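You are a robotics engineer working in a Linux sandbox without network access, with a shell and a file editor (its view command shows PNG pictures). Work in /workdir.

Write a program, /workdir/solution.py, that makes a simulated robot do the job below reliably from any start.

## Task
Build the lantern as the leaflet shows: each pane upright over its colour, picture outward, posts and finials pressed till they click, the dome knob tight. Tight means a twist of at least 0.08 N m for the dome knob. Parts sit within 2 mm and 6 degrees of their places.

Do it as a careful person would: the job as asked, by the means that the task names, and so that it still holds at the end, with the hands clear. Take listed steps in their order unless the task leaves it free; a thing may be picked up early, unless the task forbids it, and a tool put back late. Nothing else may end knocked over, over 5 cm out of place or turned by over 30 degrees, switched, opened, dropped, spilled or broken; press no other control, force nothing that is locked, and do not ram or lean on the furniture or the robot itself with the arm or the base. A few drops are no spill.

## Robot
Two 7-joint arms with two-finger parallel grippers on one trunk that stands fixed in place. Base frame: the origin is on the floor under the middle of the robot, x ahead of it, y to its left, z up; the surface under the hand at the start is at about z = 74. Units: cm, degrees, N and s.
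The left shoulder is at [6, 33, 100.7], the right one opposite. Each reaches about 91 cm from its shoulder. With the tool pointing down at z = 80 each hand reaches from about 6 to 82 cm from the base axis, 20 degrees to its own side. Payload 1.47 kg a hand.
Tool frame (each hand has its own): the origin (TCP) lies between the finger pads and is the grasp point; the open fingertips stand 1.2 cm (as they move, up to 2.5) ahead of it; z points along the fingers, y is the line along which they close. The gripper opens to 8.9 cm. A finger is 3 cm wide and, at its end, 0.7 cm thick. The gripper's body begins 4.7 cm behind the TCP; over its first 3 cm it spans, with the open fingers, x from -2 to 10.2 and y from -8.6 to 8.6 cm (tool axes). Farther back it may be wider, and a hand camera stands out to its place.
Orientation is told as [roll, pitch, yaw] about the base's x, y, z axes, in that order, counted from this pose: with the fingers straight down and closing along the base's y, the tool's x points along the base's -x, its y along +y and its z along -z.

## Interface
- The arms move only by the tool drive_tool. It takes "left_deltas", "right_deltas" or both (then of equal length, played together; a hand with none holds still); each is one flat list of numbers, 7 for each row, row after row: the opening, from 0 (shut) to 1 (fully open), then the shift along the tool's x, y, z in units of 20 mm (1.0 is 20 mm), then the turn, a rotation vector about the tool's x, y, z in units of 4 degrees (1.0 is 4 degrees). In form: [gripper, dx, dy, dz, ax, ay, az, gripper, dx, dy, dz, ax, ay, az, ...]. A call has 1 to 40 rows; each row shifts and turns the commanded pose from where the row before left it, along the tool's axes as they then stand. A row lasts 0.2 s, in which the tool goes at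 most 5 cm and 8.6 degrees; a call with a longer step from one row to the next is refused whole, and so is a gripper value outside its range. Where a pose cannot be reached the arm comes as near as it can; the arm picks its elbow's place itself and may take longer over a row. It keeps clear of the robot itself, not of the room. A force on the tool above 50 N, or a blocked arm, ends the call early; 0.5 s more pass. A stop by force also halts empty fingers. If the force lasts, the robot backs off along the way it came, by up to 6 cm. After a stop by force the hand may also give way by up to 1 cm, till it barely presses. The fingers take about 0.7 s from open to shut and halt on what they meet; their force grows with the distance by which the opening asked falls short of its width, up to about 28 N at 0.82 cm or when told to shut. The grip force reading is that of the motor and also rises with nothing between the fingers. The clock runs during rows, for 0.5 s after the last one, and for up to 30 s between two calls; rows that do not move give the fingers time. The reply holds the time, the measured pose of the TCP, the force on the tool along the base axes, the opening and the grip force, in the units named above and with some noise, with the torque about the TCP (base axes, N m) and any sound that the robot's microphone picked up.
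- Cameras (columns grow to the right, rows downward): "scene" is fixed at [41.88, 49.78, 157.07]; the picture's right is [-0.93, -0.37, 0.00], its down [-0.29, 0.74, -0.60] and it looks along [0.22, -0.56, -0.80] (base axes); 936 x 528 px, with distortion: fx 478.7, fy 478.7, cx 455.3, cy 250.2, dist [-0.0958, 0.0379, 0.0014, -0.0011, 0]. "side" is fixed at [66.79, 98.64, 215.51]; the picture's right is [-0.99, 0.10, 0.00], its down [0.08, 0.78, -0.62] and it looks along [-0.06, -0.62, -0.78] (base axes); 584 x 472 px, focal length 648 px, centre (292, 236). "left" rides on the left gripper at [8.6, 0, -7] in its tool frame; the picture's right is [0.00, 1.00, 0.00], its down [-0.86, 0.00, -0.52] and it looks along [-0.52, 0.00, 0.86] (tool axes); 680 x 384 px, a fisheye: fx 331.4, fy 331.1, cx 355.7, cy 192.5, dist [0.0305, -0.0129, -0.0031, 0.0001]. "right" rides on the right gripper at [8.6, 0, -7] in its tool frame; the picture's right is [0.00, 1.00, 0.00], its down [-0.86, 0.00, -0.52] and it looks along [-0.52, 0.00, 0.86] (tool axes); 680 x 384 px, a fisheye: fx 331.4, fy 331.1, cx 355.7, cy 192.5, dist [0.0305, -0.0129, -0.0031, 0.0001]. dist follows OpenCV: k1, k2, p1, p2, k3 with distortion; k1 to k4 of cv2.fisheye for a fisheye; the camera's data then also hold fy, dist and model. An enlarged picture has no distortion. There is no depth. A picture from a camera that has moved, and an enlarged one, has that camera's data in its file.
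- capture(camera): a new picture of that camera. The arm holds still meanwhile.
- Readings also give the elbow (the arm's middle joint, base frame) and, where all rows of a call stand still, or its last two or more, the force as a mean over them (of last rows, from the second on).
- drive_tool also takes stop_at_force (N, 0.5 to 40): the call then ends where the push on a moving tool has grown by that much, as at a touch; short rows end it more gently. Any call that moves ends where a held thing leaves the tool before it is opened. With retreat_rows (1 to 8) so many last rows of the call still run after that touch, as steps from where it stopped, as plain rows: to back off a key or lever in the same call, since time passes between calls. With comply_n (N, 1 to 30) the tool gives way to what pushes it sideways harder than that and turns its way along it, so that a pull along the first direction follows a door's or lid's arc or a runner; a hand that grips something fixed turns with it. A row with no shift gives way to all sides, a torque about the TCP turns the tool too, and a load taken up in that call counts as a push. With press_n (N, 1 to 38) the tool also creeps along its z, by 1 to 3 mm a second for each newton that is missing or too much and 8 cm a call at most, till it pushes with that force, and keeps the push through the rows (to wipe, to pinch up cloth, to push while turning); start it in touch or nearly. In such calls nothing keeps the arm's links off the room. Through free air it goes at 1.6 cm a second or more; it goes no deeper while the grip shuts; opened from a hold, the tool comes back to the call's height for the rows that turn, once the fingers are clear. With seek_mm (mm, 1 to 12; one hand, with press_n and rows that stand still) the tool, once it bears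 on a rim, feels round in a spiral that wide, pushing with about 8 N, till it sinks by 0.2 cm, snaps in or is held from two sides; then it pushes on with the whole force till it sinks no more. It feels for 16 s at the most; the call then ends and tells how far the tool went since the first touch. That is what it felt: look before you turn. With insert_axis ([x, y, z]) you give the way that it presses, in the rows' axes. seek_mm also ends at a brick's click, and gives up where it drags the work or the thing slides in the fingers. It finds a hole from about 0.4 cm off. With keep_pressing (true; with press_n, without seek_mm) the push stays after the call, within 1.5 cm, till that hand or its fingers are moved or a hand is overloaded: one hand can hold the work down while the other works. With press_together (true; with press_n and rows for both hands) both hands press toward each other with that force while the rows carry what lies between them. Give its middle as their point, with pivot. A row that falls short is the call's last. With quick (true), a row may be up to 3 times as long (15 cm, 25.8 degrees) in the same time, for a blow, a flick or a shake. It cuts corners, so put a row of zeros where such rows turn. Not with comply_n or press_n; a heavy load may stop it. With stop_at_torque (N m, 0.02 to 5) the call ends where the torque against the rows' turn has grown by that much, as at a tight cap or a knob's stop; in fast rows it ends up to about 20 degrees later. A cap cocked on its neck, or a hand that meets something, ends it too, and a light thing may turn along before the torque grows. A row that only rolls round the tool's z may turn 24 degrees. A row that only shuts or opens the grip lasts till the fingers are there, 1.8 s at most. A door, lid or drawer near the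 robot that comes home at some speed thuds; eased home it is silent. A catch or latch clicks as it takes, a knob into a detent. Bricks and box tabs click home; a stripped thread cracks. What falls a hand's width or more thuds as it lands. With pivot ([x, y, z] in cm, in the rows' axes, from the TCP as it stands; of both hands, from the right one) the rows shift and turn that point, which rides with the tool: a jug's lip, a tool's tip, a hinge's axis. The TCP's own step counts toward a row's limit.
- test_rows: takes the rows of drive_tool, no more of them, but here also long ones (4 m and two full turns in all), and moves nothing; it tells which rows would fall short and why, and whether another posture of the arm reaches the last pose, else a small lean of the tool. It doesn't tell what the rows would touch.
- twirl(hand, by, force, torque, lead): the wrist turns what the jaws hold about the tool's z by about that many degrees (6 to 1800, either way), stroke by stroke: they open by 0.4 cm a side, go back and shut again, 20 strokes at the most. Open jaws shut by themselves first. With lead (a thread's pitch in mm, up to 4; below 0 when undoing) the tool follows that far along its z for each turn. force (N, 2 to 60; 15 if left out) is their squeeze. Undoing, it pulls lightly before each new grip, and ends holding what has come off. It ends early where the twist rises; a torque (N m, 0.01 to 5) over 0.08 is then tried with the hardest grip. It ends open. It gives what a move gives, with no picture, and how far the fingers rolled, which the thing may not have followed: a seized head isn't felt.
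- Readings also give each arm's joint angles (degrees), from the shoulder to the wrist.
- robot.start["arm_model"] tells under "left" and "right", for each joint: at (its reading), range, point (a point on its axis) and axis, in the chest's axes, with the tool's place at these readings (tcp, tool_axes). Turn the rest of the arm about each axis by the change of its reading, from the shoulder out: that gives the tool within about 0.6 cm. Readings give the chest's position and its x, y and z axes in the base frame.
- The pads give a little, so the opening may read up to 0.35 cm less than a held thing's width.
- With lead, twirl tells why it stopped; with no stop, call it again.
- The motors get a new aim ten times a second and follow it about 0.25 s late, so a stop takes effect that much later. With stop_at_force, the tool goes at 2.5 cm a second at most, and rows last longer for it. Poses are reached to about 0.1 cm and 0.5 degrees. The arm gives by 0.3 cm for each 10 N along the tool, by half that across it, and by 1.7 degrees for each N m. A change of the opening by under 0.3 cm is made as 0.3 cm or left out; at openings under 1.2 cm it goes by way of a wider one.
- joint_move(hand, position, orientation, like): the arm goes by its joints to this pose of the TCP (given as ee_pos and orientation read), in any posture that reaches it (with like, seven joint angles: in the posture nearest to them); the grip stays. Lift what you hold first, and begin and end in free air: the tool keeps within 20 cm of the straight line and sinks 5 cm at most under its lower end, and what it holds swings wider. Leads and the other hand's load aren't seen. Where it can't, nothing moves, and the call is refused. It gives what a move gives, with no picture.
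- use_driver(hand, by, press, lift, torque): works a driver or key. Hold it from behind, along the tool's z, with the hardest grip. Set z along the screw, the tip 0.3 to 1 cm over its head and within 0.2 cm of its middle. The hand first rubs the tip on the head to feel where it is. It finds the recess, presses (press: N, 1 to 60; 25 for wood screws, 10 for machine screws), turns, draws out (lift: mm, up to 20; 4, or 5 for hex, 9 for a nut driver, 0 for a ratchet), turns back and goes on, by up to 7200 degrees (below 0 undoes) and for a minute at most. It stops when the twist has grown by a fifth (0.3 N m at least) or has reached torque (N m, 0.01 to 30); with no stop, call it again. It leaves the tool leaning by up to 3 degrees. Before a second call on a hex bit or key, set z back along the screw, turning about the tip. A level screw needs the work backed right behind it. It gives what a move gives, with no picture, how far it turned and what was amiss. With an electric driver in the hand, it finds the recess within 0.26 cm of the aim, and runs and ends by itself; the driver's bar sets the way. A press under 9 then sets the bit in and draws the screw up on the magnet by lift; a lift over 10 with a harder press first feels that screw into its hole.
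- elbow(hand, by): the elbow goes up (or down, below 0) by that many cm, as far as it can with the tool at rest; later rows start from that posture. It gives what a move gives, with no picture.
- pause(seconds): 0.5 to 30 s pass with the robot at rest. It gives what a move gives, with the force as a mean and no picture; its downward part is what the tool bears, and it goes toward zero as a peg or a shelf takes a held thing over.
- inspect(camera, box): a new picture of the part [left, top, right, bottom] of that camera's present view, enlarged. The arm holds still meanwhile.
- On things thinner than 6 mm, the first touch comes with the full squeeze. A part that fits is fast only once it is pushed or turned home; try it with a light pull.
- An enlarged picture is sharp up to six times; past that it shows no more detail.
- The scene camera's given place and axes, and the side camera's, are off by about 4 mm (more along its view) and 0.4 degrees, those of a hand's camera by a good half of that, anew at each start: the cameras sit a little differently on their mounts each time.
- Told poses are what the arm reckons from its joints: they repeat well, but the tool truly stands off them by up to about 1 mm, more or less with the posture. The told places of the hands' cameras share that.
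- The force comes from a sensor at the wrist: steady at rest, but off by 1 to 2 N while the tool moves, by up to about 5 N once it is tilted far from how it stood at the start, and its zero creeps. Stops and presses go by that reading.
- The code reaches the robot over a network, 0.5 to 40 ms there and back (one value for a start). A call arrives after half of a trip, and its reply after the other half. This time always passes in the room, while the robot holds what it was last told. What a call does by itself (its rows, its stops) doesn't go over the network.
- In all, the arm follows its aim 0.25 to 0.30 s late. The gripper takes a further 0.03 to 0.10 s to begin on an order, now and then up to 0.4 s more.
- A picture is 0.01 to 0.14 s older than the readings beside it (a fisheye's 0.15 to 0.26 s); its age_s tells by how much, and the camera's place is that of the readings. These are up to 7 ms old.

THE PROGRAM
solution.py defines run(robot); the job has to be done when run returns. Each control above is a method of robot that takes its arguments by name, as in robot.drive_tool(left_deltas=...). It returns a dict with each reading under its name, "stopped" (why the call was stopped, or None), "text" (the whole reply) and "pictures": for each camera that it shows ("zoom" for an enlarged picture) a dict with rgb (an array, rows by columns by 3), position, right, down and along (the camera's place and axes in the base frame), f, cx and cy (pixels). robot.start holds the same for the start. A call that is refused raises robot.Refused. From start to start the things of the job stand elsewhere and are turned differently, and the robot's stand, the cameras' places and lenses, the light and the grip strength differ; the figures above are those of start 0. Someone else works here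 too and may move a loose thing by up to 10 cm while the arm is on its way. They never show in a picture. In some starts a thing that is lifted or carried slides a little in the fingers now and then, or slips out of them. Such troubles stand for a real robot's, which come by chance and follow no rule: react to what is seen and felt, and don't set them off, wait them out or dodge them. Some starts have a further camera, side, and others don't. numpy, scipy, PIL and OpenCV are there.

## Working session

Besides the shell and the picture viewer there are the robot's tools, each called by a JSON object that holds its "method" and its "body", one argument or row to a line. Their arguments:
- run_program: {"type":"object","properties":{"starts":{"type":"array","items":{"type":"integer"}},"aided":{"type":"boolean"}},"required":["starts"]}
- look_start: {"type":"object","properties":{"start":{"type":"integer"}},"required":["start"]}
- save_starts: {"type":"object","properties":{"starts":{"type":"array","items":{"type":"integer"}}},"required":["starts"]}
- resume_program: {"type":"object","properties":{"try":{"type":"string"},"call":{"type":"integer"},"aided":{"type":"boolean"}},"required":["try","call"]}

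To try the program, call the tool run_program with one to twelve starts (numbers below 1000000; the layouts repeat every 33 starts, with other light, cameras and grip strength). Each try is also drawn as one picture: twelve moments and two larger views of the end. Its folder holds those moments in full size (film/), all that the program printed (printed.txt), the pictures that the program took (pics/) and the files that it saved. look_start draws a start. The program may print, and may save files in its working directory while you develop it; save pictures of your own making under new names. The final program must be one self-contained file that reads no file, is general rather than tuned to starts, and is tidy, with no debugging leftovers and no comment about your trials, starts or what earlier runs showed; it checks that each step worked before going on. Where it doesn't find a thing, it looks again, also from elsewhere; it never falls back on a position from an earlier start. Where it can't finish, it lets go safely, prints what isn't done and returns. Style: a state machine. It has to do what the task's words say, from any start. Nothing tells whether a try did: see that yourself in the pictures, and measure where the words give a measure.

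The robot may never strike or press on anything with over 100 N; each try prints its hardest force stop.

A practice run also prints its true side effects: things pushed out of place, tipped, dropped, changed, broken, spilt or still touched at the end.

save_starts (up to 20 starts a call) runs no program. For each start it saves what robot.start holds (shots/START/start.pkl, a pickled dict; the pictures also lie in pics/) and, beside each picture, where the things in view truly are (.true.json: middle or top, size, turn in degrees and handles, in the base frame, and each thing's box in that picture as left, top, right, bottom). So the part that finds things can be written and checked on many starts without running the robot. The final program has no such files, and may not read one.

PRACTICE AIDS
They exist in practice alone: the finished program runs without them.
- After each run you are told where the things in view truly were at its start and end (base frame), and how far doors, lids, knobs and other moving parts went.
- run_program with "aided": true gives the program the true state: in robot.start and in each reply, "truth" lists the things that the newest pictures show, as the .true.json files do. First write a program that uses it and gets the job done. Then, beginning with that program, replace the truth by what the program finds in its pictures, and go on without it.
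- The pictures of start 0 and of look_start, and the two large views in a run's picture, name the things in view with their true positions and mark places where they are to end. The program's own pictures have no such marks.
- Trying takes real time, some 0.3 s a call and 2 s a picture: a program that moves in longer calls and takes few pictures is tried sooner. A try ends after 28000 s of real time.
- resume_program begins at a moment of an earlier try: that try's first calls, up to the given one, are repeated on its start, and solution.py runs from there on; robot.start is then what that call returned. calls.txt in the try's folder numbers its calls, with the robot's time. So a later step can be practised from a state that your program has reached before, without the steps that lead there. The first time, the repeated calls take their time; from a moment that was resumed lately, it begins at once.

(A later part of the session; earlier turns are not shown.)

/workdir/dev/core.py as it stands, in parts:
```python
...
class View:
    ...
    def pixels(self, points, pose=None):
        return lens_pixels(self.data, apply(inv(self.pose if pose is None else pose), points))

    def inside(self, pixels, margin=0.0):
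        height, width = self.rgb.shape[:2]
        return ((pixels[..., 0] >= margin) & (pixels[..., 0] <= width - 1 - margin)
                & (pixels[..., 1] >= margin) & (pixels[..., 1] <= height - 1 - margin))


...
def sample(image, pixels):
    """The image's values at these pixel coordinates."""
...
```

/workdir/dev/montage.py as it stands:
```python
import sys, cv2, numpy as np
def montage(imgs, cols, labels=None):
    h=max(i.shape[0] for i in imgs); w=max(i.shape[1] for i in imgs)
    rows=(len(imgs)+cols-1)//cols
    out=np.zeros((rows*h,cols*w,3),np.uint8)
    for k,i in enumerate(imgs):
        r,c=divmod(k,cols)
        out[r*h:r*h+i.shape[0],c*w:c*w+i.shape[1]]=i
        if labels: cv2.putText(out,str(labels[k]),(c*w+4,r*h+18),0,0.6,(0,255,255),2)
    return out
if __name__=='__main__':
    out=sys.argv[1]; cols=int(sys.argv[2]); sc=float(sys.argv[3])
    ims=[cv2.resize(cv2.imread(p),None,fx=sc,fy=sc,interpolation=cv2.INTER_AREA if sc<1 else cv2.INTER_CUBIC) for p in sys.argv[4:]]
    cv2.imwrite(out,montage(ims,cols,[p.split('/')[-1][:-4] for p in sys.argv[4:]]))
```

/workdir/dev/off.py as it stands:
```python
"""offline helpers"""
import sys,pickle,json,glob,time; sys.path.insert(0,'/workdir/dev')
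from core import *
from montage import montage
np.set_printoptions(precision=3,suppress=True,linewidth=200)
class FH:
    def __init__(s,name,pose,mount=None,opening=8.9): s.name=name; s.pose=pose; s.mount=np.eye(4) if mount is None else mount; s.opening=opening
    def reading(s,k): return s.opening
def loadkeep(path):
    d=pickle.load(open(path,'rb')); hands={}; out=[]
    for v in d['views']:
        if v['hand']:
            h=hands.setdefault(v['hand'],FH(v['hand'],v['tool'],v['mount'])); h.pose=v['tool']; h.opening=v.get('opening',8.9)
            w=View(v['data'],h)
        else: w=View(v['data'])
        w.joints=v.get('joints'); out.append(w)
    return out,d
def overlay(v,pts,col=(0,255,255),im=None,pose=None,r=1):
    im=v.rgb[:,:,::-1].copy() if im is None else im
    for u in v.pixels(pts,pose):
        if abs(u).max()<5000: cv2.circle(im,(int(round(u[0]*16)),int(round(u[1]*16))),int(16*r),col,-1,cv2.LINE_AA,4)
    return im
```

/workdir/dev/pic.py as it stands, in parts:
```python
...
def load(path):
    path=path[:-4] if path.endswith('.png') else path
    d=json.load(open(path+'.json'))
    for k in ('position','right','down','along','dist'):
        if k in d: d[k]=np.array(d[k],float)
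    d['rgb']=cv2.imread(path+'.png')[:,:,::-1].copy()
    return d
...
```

{"method": "run_program", "body": {
  "starts": [103,118,122,125,130,131],
  "aided": true
}}

```text
start 103: the program ran to its end; ended at 130 s after 66 calls; force stops 0; side effects: none; picture: runs/019_start103/film.png
truly, at the start (base frame, cm): battery tea light middle [63.4, -7.4, 76.6], turned -178.0 degrees; blue pane middle [58.8, 12.3, 80.3], turned -90.0 degrees; green pane middle [42.8, 12.3, 80.3], turned -90.0 degrees; yellow pane middle [58.8, 22.7, 80.3], turned -90.0 degrees; red pane middle [42.8, 22.7, 80.3], turned -90.0 degrees; lantern roof middle [52.0, -30.2, 77.6], turned -90.0 degrees; grooved post middle [64.0, -17.7, 80.8], turned -90.0 degrees; grooved post middle [64.0, -22.9, 80.8], turned -90.0 degrees; grooved post middle [64.0, -28.1, 80.8], turned -90.0 degrees; grooved post middle [64.0, -33.3, 80.8], turned -90.0 degrees; corner finial middle [33.8, -15.0, 74.9], turned 166.0 degrees; corner finial middle [34.4, -39.5, 75.4], turned -122.0 degrees; corner finial middle [40.8, -6.3, 75.7], turned -42.0 degrees; corner finial middle [70.7, -38.8, 74.9], turned -57.0 degrees; dome knob middle [40.3, -19.1, 76.2], turned -87.0 degrees; front pane rack middle [43.0, 17.5, 75.9], turned -90.0 degrees
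truly, at the end (base frame, cm): battery tea light middle [63.4, -7.4, 76.6], turned -178.0 degrees; blue pane middle [58.8, 12.3, 80.3], turned -90.0 degrees; green pane middle [42.9, 12.3, 80.3], turned -91.0 degrees; yellow pane middle [58.8, 22.7, 80.3], turned -90.0 degrees; red pane middle [42.7, 22.7, 80.3], turned -91.0 degrees; lantern roof middle [52.0, -30.2, 77.6], turned -90.0 degrees; grooved post middle [64.0, -17.7, 80.8], turned -90.0 degrees; grooved post middle [64.0, -22.9, 80.8], turned -90.0 degrees; grooved post middle [64.0, -28.1, 80.8], turned -90.0 degrees; grooved post middle [64.0, -33.3, 80.8], turned -90.0 degrees; corner finial middle [33.8, -15.0, 74.9], turned 166.0 degrees; corner finial middle [34.4, -39.5, 75.4], turned -122.0 degrees; corner finial middle [40.8, -6.3, 75.7], turned -42.0 degrees; corner finial middle [70.7, -38.8, 74.9], turned -57.0 degrees; dome knob middle [40.3, -19.1, 76.2], turned -87.0 degrees; front pane rack middle [42.9, 17.5, 75.9], turned -91.0 degrees

start 118: the program ran to its end; ended at 129 s after 64 calls; force stops 0; side effects: none; picture: runs/019_start118/film.png
truly, at the start (base frame, cm): battery tea light middle [62.3, 17.7, 76.6], turned -169.0 degrees; blue pane middle [68.8, 17.3, 80.3], turned -90.0 degrees; green pane middle [52.8, 17.3, 80.3], turned -90.0 degrees; yellow pane middle [68.8, 27.7, 80.3], turned -90.0 degrees; red pane middle [52.8, 27.7, 80.3], turned -90.0 degrees; lantern roof middle [62.0, -25.2, 77.6], turned -90.0 degrees; grooved post middle [74.0, -12.7, 80.8], turned -90.0 degrees; grooved post middle [74.0, -17.9, 80.8], turned -90.0 degrees; grooved post middle [74.0, -23.1, 80.8], turned -90.0 degrees; grooved post middle [74.0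, -28.3, 80.8], turned -90.0 degrees; corner finial middle [66.2, -13.3, 75.7], turned 101.0 degrees; corner finial middle [54.9, -1.3, 75.7], turned 90.0 degrees; corner finial middle [45.6, -31.0, 75.7], turned 17.0 degrees; corner finial middle [45.6, -20.5, 75.7], turned 1.0 degrees; dome knob middle [60.8, -14.2, 76.2], turned -82.0 degrees; front pane rack middle [53.0, 22.5, 75.9], turned -90.0 degrees
truly, at the end (base frame, cm): battery tea light middle [62.3, 17.7, 76.6], turned -169.0 degrees; blue pane middle [68.8, 17.3, 80.3], turned -90.0 degrees; green pane middle [53.1, 17.3, 80.3], turned -90.0 degrees; yellow pane middle [68.8, 27.7, 80.3], turned -90.0 degrees; red pane middle [52.8, 27.7, 80.3], turned -90.0 degrees; lantern roof middle [62.0, -25.2, 77.6], turned -90.0 degrees; grooved post middle [74.0, -12.7, 80.8], turned -90.0 degrees; grooved post middle [74.0, -17.9, 80.8], turned -89.0 degrees; grooved post middle [74.0, -23.1, 80.8], turned -90.0 degrees; grooved post middle [74.0, -28.3, 80.8], turned -90.0 degrees; corner finial middle [66.2, -13.3, 75.7], turned 101.0 degrees; corner finial middle [54.9, -1.3, 75.7], turned 90.0 degrees; corner finial middle [45.6, -31.0, 75.7], turned 17.0 degrees; corner finial middle [45.6, -20.5, 75.7], turned 1.0 degrees; dome knob middle [60.8, -14.2, 76.2], turned -82.0 degrees; front pane rack middle [53.0, 22.5, 75.9], turned -90.0 degrees

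start 122: the program ran to its end; ended at 134 s after 68 calls; force stops 0; side effects: none; picture: runs/019_start122/film.png
truly, at the start (base frame, cm): battery tea light middle [53.1, -13.9, 76.6], turned 133.0 degrees; blue pane middle [68.8, 7.3, 80.3], turned -90.0 degrees; green pane middle [52.8, 7.3, 80.3], turned -90.0 degrees; yellow pane middle [68.8, 17.7, 80.3], turned -90.0 degrees; red pane middle [52.8, 17.7, 80.3], turned -90.0 degrees; lantern roof middle [56.2, -36.6, 77.6], turned 33.0 degrees; grooved post middle [74.0, -22.7, 80.8], turned -90.0 degrees; grooved post middle [74.0, -27.9, 80.8], turned -90.0 degrees; grooved post middle [74.0, -33.1, 80.8], turned -90.0 degrees; grooved post middle [74.0, -38.3, 80.8], turned -90.0 degrees; corner finial middle [76.5, -7.4, 75.7], turned 109.0 degrees; corner finial middle [46.1, -17.2, 75.7], turned 51.0 degrees; corner finial middle [72.9, -17.1, 75.7], turned 81.0 degrees; corner finial middle [43.1, -32.9, 74.7], turned -151.0 degrees; dome knob middle [58.0, -22.5, 76.7], turned -90.0 degrees; front pane rack middle [53.0, 12.5, 75.9], turned -90.0 degrees
truly, at the end (base frame, cm): battery tea light middle [53.1, -13.9, 76.6], turned 133.0 degrees; blue pane middle [68.8, 7.3, 80.3], turned -90.0 degrees; green pane middle [52.7, 7.3, 80.3], turned -90.0 degrees; yellow pane middle [68.8, 17.7, 80.3], turned -90.0 degrees; red pane middle [52.7, 17.7, 80.3], turned -90.0 degrees; lantern roof middle [56.2, -36.6, 77.6], turned 33.0 degrees; grooved post middle [74.0, -22.7, 80.8], turned -90.0 degrees; grooved post middle [74.0, -27.9, 80.8], turned -90.0 degrees; grooved post middle [74.0, -33.1, 80.8], turned -90.0 degrees; grooved post middle [74.0, -38.3, 80.8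], turned -90.0 degrees; corner finial middle [76.5, -7.4, 75.7], turned 109.0 degrees; corner finial middle [46.1, -17.2, 75.7], turned 51.0 degrees; corner finial middle [72.9, -17.1, 75.7], turned 81.0 degrees; corner finial middle [43.1, -32.9, 74.7], turned -151.0 degrees; dome knob middle [58.0, -22.5, 76.7], turned -90.0 degrees

start 125: the program ran to its end; ended at 129 s after 65 calls; force stops 0; side effects: none; picture: runs/019_start125/film.png
truly, at the start (base frame, cm): battery tea light middle [75.9, -0.7, 76.6], turned 87.0 degrees; blue pane middle [68.8, 17.3, 80.3], turned -90.0 degrees; green pane middle [52.8, 17.3, 80.3], turned -90.0 degrees; yellow pane middle [68.8, 27.7, 80.3], turned -90.0 degrees; red pane middle [52.8, 27.7, 80.3], turned -90.0 degrees; lantern roof middle [62.0, -25.2, 77.6], turned -90.0 degrees; grooved post middle [74.0, -12.7, 80.8], turned -90.0 degrees; grooved post middle [74.0, -17.9, 80.8], turned -90.0 degrees; grooved post middle [74.0, -23.1, 80.8], turned -90.0 degrees; grooved post middle [74.0, -28.3, 80.8], turned -90.0 degrees; corner finial middle [47.4, -1.6, 75.7], turned -71.0 degrees; corner finial middle [47.1, -8.7, 75.7], turned 84.0 degrees; corner finial middle [50.7, 2.4, 75.7], turned 91.0 degrees; corner finial middle [52.4, -2.7, 75.7], turned 95.0 degrees; dome knob middle [51.3, -16.6, 76.2], turned 23.0 degrees; front pane rack middle [53.0, 22.5, 75.9], turned -90.0 degrees
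truly, at the end (base frame, cm): battery tea light middle [75.9, -0.7, 76.6], turned 87.0 degrees; blue pane middle [68.8, 17.3, 80.3], turned -90.0 degrees; green pane middle [52.6, 17.5, 80.3], turned -90.0 degrees; yellow pane middle [68.8, 27.7, 80.3], turned -90.0 degrees; red pane middle [52.8, 27.7, 80.3], turned -90.0 degrees; lantern roof middle [62.0, -25.2, 77.6], turned -90.0 degrees; grooved post middle [74.0, -12.7, 80.8], turned -90.0 degrees; grooved post middle [74.0, -17.9, 80.8], turned -90.0 degrees; grooved post middle [74.0, -23.1, 80.8], turned -90.0 degrees; grooved post middle [74.0, -28.3, 80.8], turned -90.0 degrees; corner finial middle [47.4, -1.6, 75.7], turned -71.0 degrees; corner finial middle [47.1, -8.7, 75.7], turned 84.0 degrees; corner finial middle [50.7, 2.4, 75.7], turned 91.0 degrees; corner finial middle [52.4, -2.7, 75.7], turned 95.0 degrees; dome knob middle [51.3, -16.6, 76.2], turned 23.0 degrees; front pane rack middle [52.9, 22.5, 75.9], turned -90.0 degrees

start 130: the program ran to its end; ended at 133 s after 68 calls; force stops 0; side effects: none; picture: runs/019_start130/film.png
truly, at the start (base frame, cm): battery tea light middle [40.7, 3.9, 76.6], turned -174.0 degrees; blue pane middle [63.8, 7.3, 80.3], turned -90.0 degrees; green pane middle [47.8, 7.3, 80.3], turned -90.0 degrees; yellow pane middle [63.8, 17.7, 80.3], turned -90.0 degrees; red pane middle [47.8, 17.7, 80.3], turned -90.0 degrees; lantern roof middle [56.2, -36.6, 77.6], turned -80.0 degrees; grooved post middle [69.0, -22.7, 80.8], turned -90.0 degrees; grooved post middle [69.0, -27.9, 80.8], turned -90.0 degrees; grooved post middle [69.0, -33.1, 80.8], turned -90.0 degrees; grooved post middle [69.0, -38.3, 80.8],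 turned -90.0 degrees; corner finial middle [69.6, -17.8, 75.7], turned -9.0 degrees; corner finial middle [62.3, -24.5, 75.7], turned 55.0 degrees; corner finial middle [37.4, -18.4, 74.9], turned 134.0 degrees; corner finial middle [40.3, -7.1, 75.7], turned 78.0 degrees; dome knob middle [47.0, -24.4, 76.2], turned -87.0 degrees; front pane rack middle [48.0, 12.5, 75.9], turned -90.0 degrees
truly, at the end (base frame, cm): battery tea light middle [40.7, 3.9, 76.6], turned -174.0 degrees; blue pane middle [63.8, 7.3, 80.3], turned -90.0 degrees; green pane middle [47.8, 7.4, 80.3], turned -90.0 degrees; yellow pane middle [63.8, 17.7, 80.3], turned -90.0 degrees; red pane middle [47.8, 17.7, 80.3], turned -90.0 degrees; lantern roof middle [56.2, -36.6, 77.6], turned -80.0 degrees; grooved post middle [69.0, -22.7, 80.8], turned -90.0 degrees; grooved post middle [69.0, -27.9, 80.8], turned -90.0 degrees; grooved post middle [69.0, -33.1, 80.8], turned -90.0 degrees; grooved post middle [69.0, -38.3, 80.8], turned -90.0 degrees; corner finial middle [69.6, -17.8, 75.7], turned -9.0 degrees; corner finial middle [62.3, -24.5, 75.7], turned 55.0 degrees; corner finial middle [37.4, -18.4, 74.9], turned 134.0 degrees; corner finial middle [40.3, -7.1, 75.7], turned 78.0 degrees; dome knob middle [47.0, -24.4, 76.2], turned -87.0 degrees

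start 131: the program ran to its end; ended at 135 s after 68 calls; force stops 0; side effects: none; picture: runs/019_start131/film.png
truly, at the start (base frame, cm): battery tea light middle [71.8, 6.0, 76.6], turned -87.0 degrees; blue pane middle [63.8, 12.3, 80.3], turned -90.0 degrees; green pane middle [47.8, 12.3, 80.3], turned -90.0 degrees; yellow pane middle [63.8, 22.7, 80.3], turned -90.0 degrees; red pane middle [47.8, 22.7, 80.3], turned -90.0 degrees; lantern roof middle [57.0, -30.2, 77.6], turned -90.0 degrees; grooved post middle [69.0, -17.7, 80.8], turned -90.0 degrees; grooved post middle [69.0, -22.9, 80.8], turned -90.0 degrees; grooved post middle [69.0, -28.1, 80.8], turned -90.0 degrees; grooved post middle [69.0, -33.3, 80.8], turned -90.0 degrees; corner finial middle [38.6, -15.1, 74.9], turned 156.0 degrees; corner finial middle [42.2, -3.4, 75.7], turned 20.0 degrees; corner finial middle [45.7, -7.2, 75.7], turned 74.0 degrees; corner finial middle [70.0, -10.9, 75.7], turned -9.0 degrees; dome knob middle [46.5, -25.7, 76.2], turned -175.0 degrees; front pane rack middle [48.0, 17.5, 75.9], turned -90.0 degrees
truly, at the end (base frame, cm): battery tea light middle [71.8, 6.0, 76.6], turned -87.0 degrees; blue pane middle [63.8, 12.3, 80.3], turned -90.0 degrees; green pane middle [47.9, 12.3, 80.3], turned -90.0 degrees; yellow pane middle [63.8, 22.7, 80.3], turned -90.0 degrees; red pane middle [47.8, 22.7, 80.3], turned -90.0 degrees; lantern roof middle [57.0, -30.2, 77.6], turned -90.0 degrees; grooved post middle [68.9, -17.7, 80.8], turned -90.0 degrees; grooved post middle [68.9, -22.9, 80.8], turned -90.0 degrees; grooved post middle [68.9, -28.1, 80.8], turned -90.0 degrees; grooved post middle [69.0, -33.3, 80.8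], turned -90.0 degrees; corner finial middle [38.6, -15.1, 74.9], turned 156.0 degrees; corner finial middle [42.2, -3.4, 75.7], turned 20.0 degrees; corner finial middle [45.7, -7.2, 75.7], turned 74.0 degrees; corner finial middle [70.0, -10.9, 75.7], turned -9.0 degrees; dome knob middle [46.5, -25.7, 76.2], turned -175.0 degrees; front pane rack middle [47.9, 17.5, 75.9], turned -90.0 degrees
```

```bash
cd /workdir; cat runs/019*/printed.txt | head; python3 - <<'EOF'
import sys; sys.path.insert(0,'dev')
from off import *
ims=[]
for s in (103,118,122):
    vs,d=loadkeep(f'runs/019_start{s}/keep/gather.pkl')
    ims+=[v.rgb[:,:,::-1] for v in vs if v.__dict__.get('x',1) and v.hand and v.rgb.shape[0]==384][:3] 
    w=[v.rgb[:,:,::-1] for v,t in zip(vs,d['views']) if t['tag']=='wide']; ims[-3:]=w[:3] if s!=118 else w[3:]; 
    if s==103: ims+=w[3:]
cv2.imwrite('view/a.png',montage(ims,3,None))
EOF
```

```text
(no output)
```

View /workdir/view/a.png

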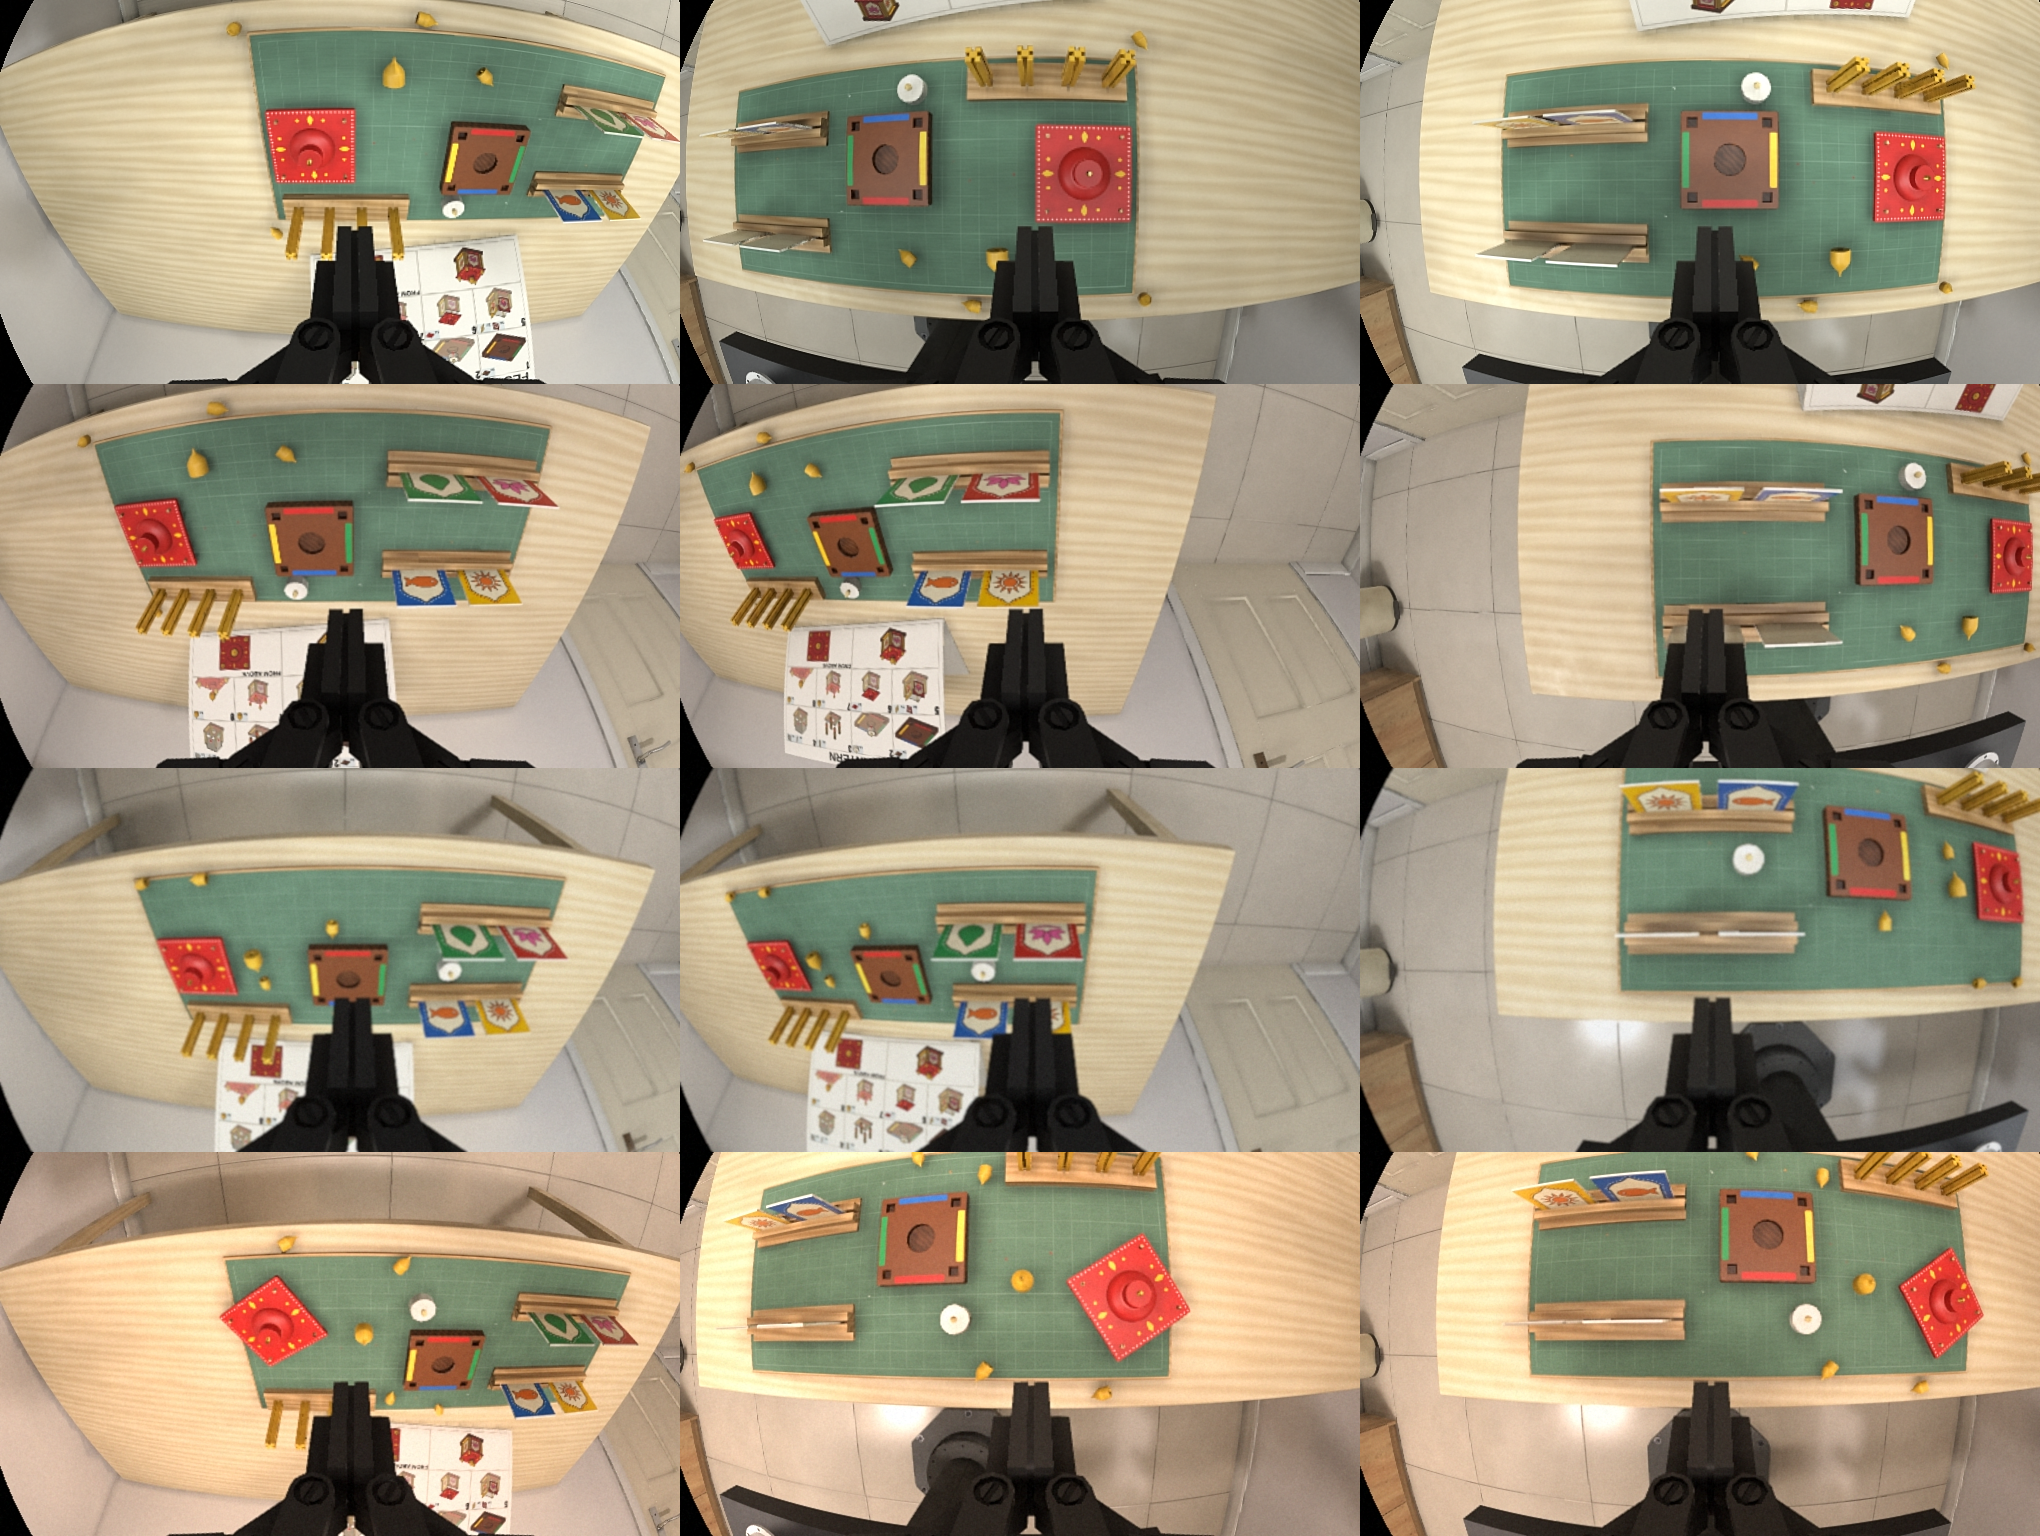

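```bash
cd /workdir; python3 - <<'EOF'
import sys; sys.path.insert(0,'dev')
from off import *
ims=[];lab=[]
for s in (103,122):
    vs,d=loadkeep(f'runs/019_start{s}/keep/gather.pkl')
    for v,t in zip(vs,d['views']):
        if t['tag'] in('post_hover','post_held','post_over','pane_look','pane_hover','pane_held'):
            ims.append(cv2.resize(v.rgb[:,:,::-1],(480,480),interpolation=cv2.INTER_AREA)); lab.append(f"{t['tag']} f{v.data['f']:.0f}")
cv2.imwrite('view/a.png',montage(ims,4,lab))
EOF
```

```text
(no output)
```

View /workdir/view/a.png

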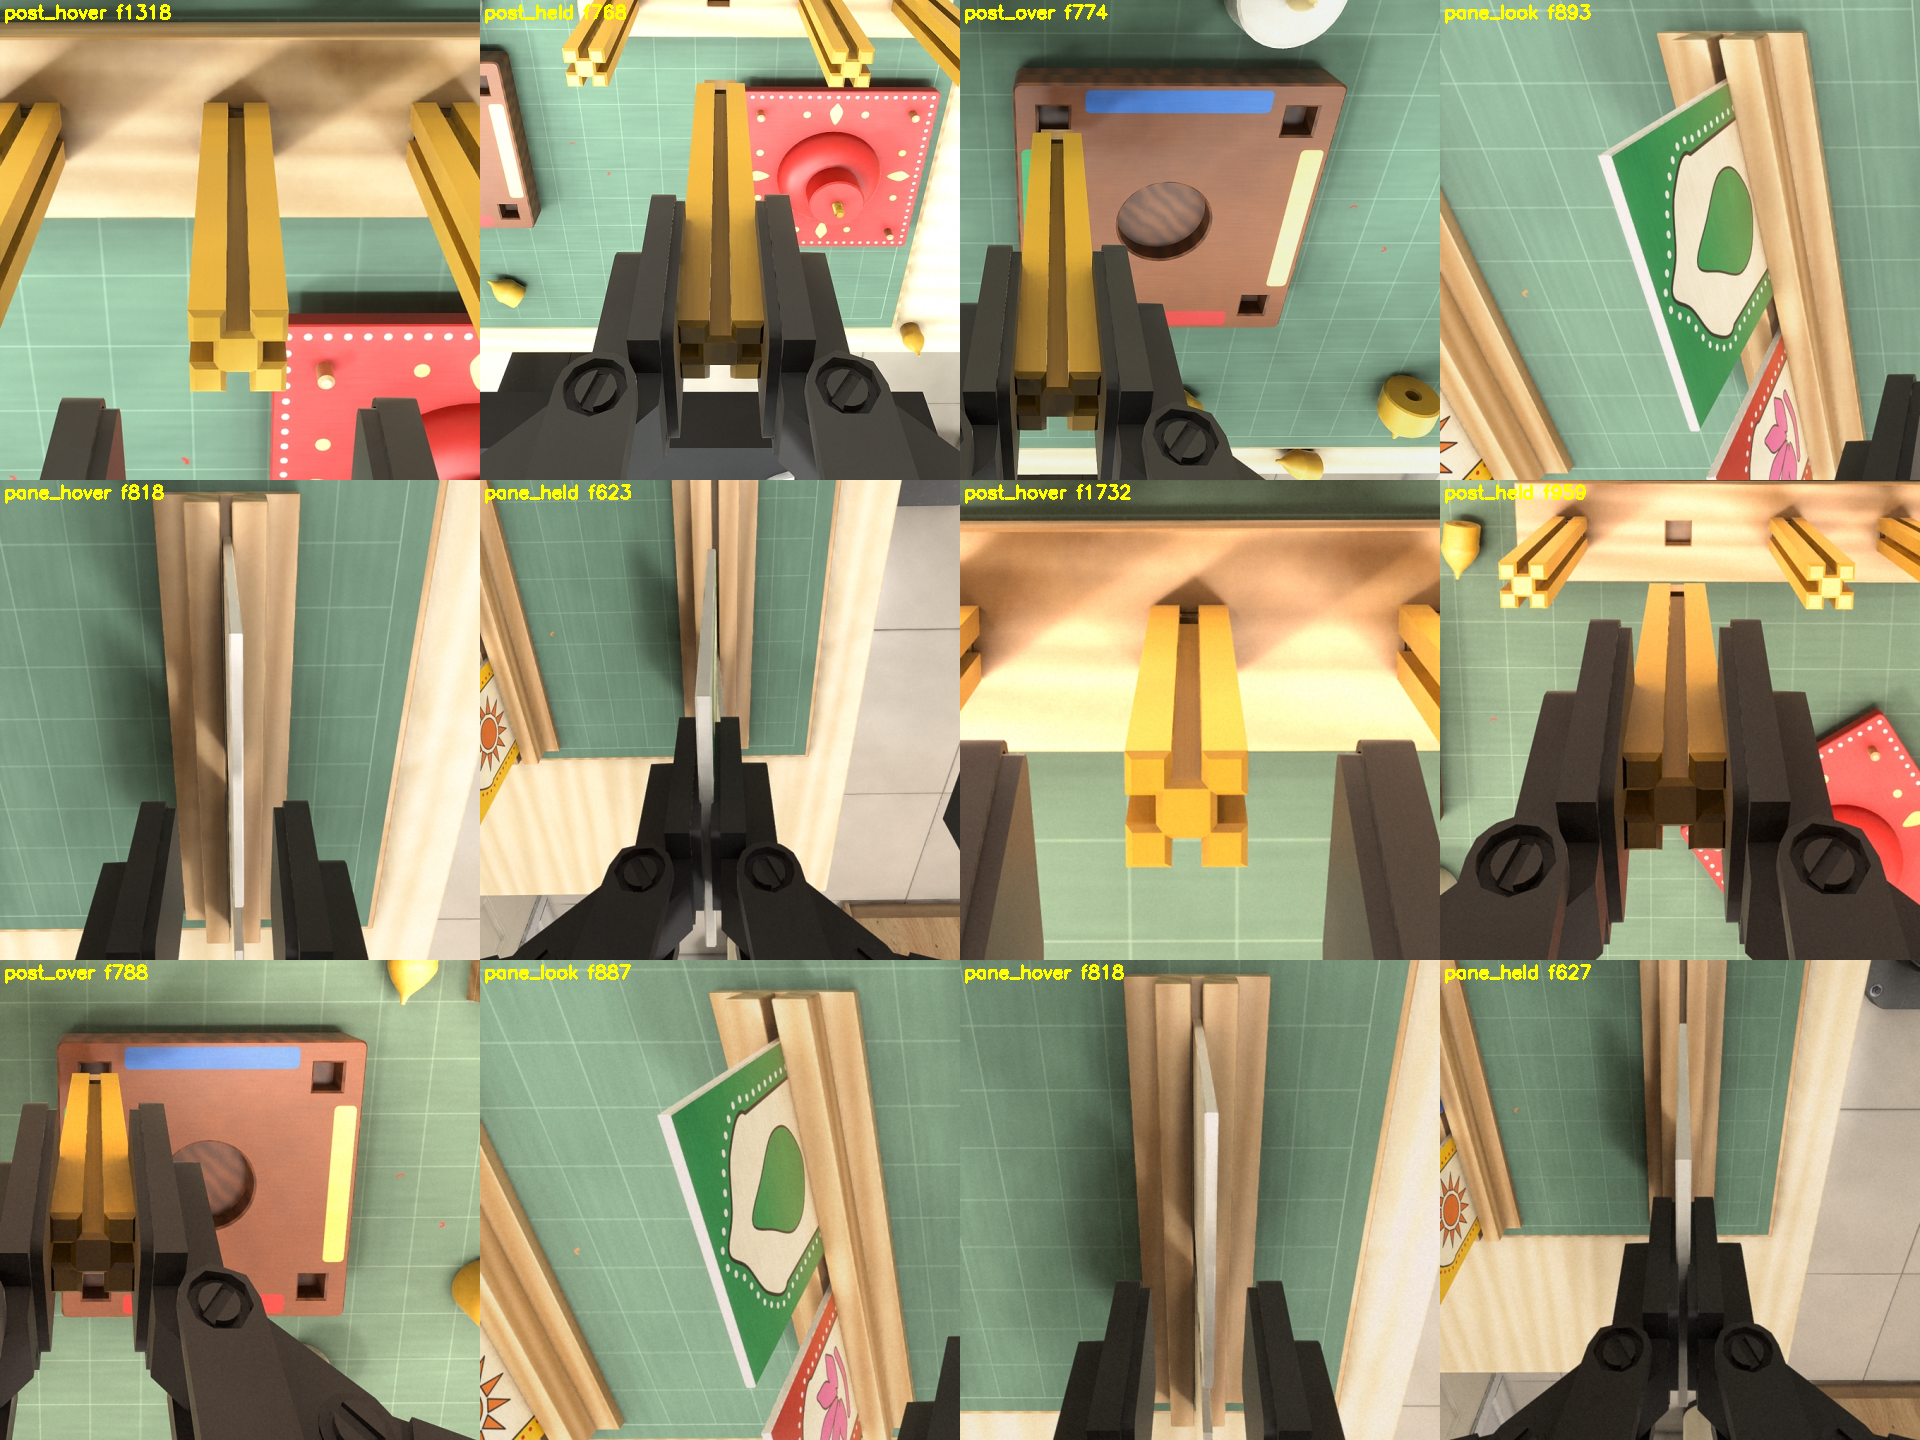

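```bash
cd /workdir; grep -rh -A12 "green project board" runs/018_start2/pics/*.json 2>/dev/null | head -0; python3 - <<'EOF'
import sys; sys.path.insert(0,'dev')
from off import *
src='''
def orth(v,O,e1,e2,a,b,ppc,grid=0.5):
    A=np.arange(a[0],a[1],1/ppc)+0.5/ppc; B=np.arange(b[0],b[1],1/ppc)+0.5/ppc
    G=np.asarray(O,float)+A[None,:,None]*e1+B[:,None,None]*e2
    px=v.pixels(G); im=sample(v.rgb,px)[:,:,::-1].copy(); im[~v.inside(px)]=0
    for g in np.arange(np.ceil(a[0]/grid)*grid,a[1],grid): im[::3,min(im.shape[1]-1,int((g-a[0])*ppc))]=(255,255,0) if abs(g)>1e-6 else (255,0,255)
    for g in np.arange(np.ceil(b[0]/grid)*grid,b[1],grid): im[min(im.shape[0]-1,int((g-b[0])*ppc)),::3]=(255,255,0) if abs(g)>1e-6 else (255,0,255)
    return im
'''
open('dev/off.py','a').write(src); exec(src)
ims=[]
for s in (103,118,122,130):
    vs,d=loadkeep(f'runs/019_start{s}/keep/gather.pkl'); b=d['base']
    w=[v for v,t in zip(vs,d['views']) if t['tag']=='wide']
    ims.append(orth(w[3] if s!=130 else w[0],[b[0],b[1],74.0],-Y,-X,(-45,45),(-35,28),9,5))
cv2.imwrite('view/a.png',montage(ims,2,None))
print({t['name']:t['size'] for t in d['truth']})
import glob,json
for f in glob.glob('shots/*/pics/*.true.json'):
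    for t in json.load(open(f))['things']:
        if 'board' in t['name'] or 'leaf' in t['name'] or 'back' in t['name']: print(f,t); break
EOF
```

```text
{'battery tea light': [3.8, 3.8, 3.7], 'blue pane': [8.5, 0.3, 9.9], 'green pane': [8.5, 0.3, 9.9], 'yellow pane': [8.5, 0.3, 9.9], 'red pane': [8.5, 0.3, 9.9], 'lantern roof': [12.4, 12.4, 5.6], 'grooved post': [1.6, 1.6, 10.9], 'corner finial': [1.8, 1.8, 2.8], 'dome knob': [2.8, 2.8, 3.8], 'front pane rack': [21.6, 5.2, 2.2]}
```

View /workdir/view/a.png

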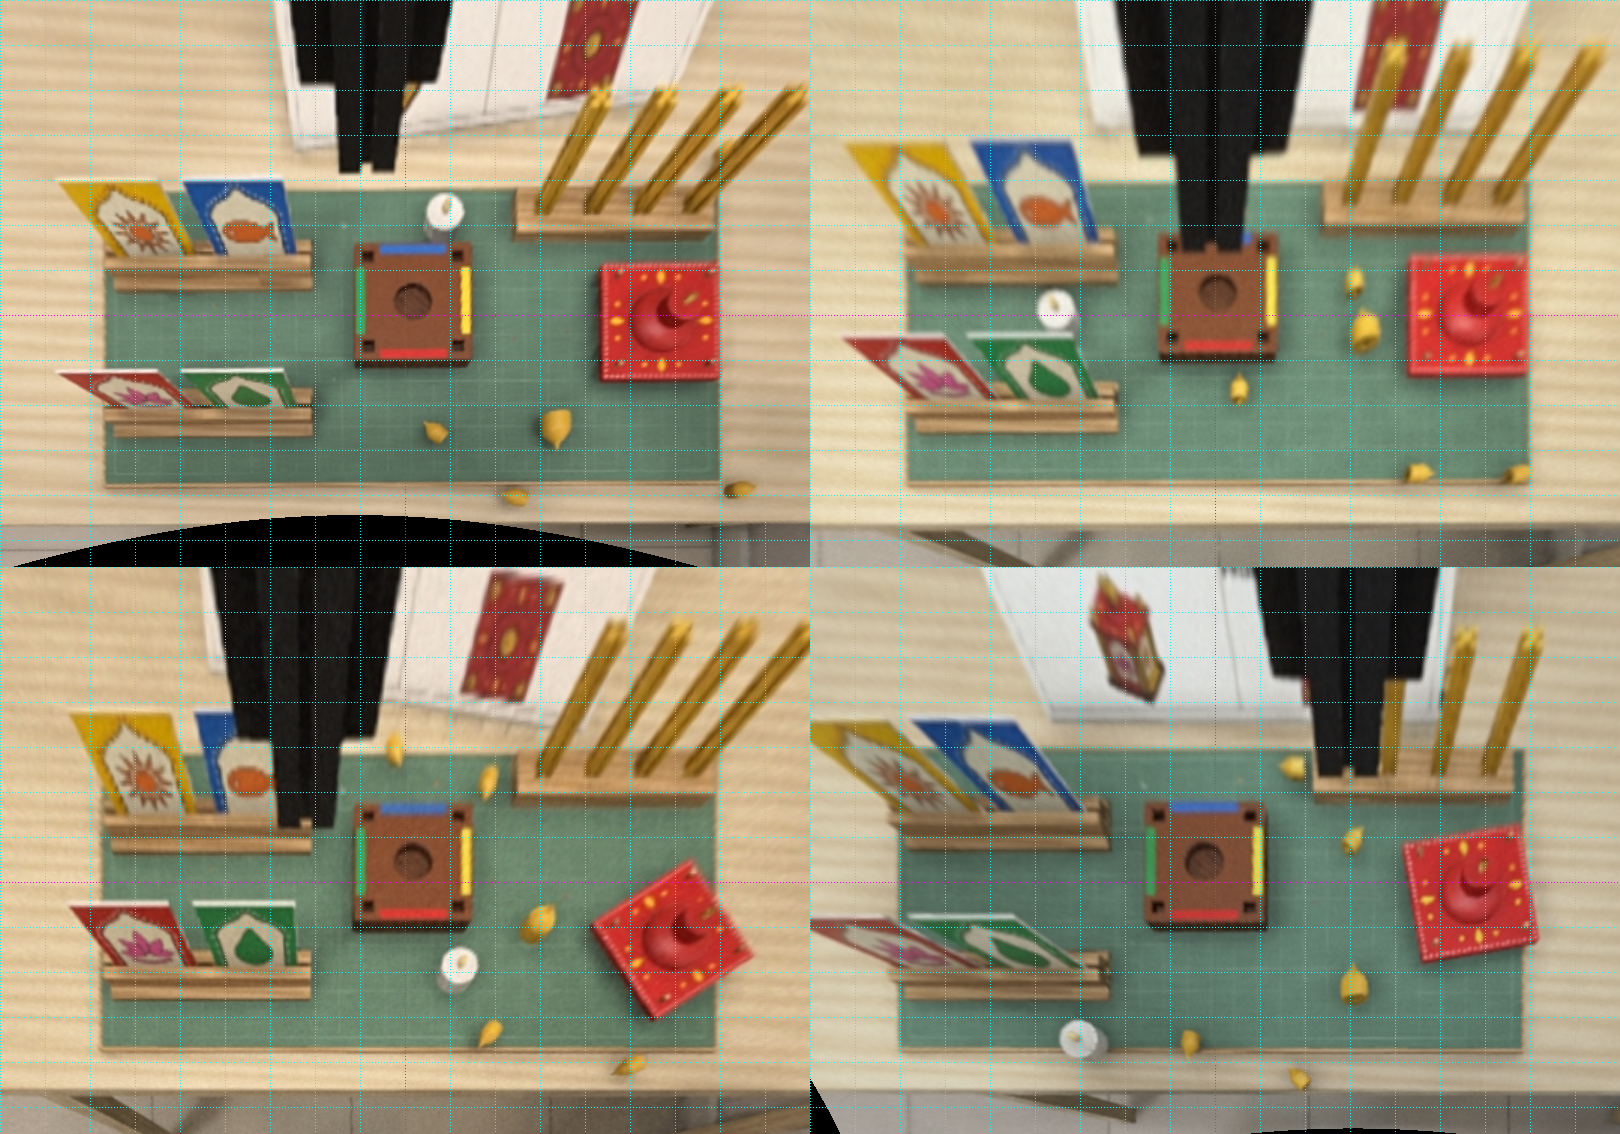

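```bash
cd /workdir; python3 - <<'EOF'
import sys; sys.path.insert(0,'dev')
from off import *
for s in (103,118,122,125,130,131):
    vs,d=loadkeep(f'runs/019_start{s}/keep/gather.pkl'); b=d['base']
    w=[v for v,t in zip(vs,d['views']) if t['tag']=='wide']
    for v in (w[1],w[5]):
        c=v.rgb.reshape(-1,3).astype(float); m=(c[:,1]>1.08*c[:,0])&(c[:,1]>1.02*c[:,2])&(c[:,1]>40)
        med=np.median(c[m],0)
        at=lambda p: np.median(sample(v.rgb,v.pixels(np.array(p)+np.random.randn(30,3)*[0.2,0.2,0])),0)
        g=np.array([0.72,1,0.84])/(med/med[1])
        f=lambda p: np.round(at(p)*g).astype(int)
        print(s,v.hand.name[0],med,np.round(med/med[1],2),m.mean().round(2),'table',f(b+[-5,45*v.hand.side,-2.8]),'base',f(b+[3,3,0]),'rack',f(b+[-12.8,20,-1.4]),f(b+[8.6,-21.5,-0.5]),'G',f(b+[0,5.5,0]),'Y',f(b+[0,-5.5,0]),'R',f(b+[-5.5,0,0]),'B',f(b+[5.5,0,0]))
EOF
```

```text
Traceback (most recent call last):
  File "<stdin>", line 12, in <module>
AttributeError: 'FH' object has no attribute 'side'
```

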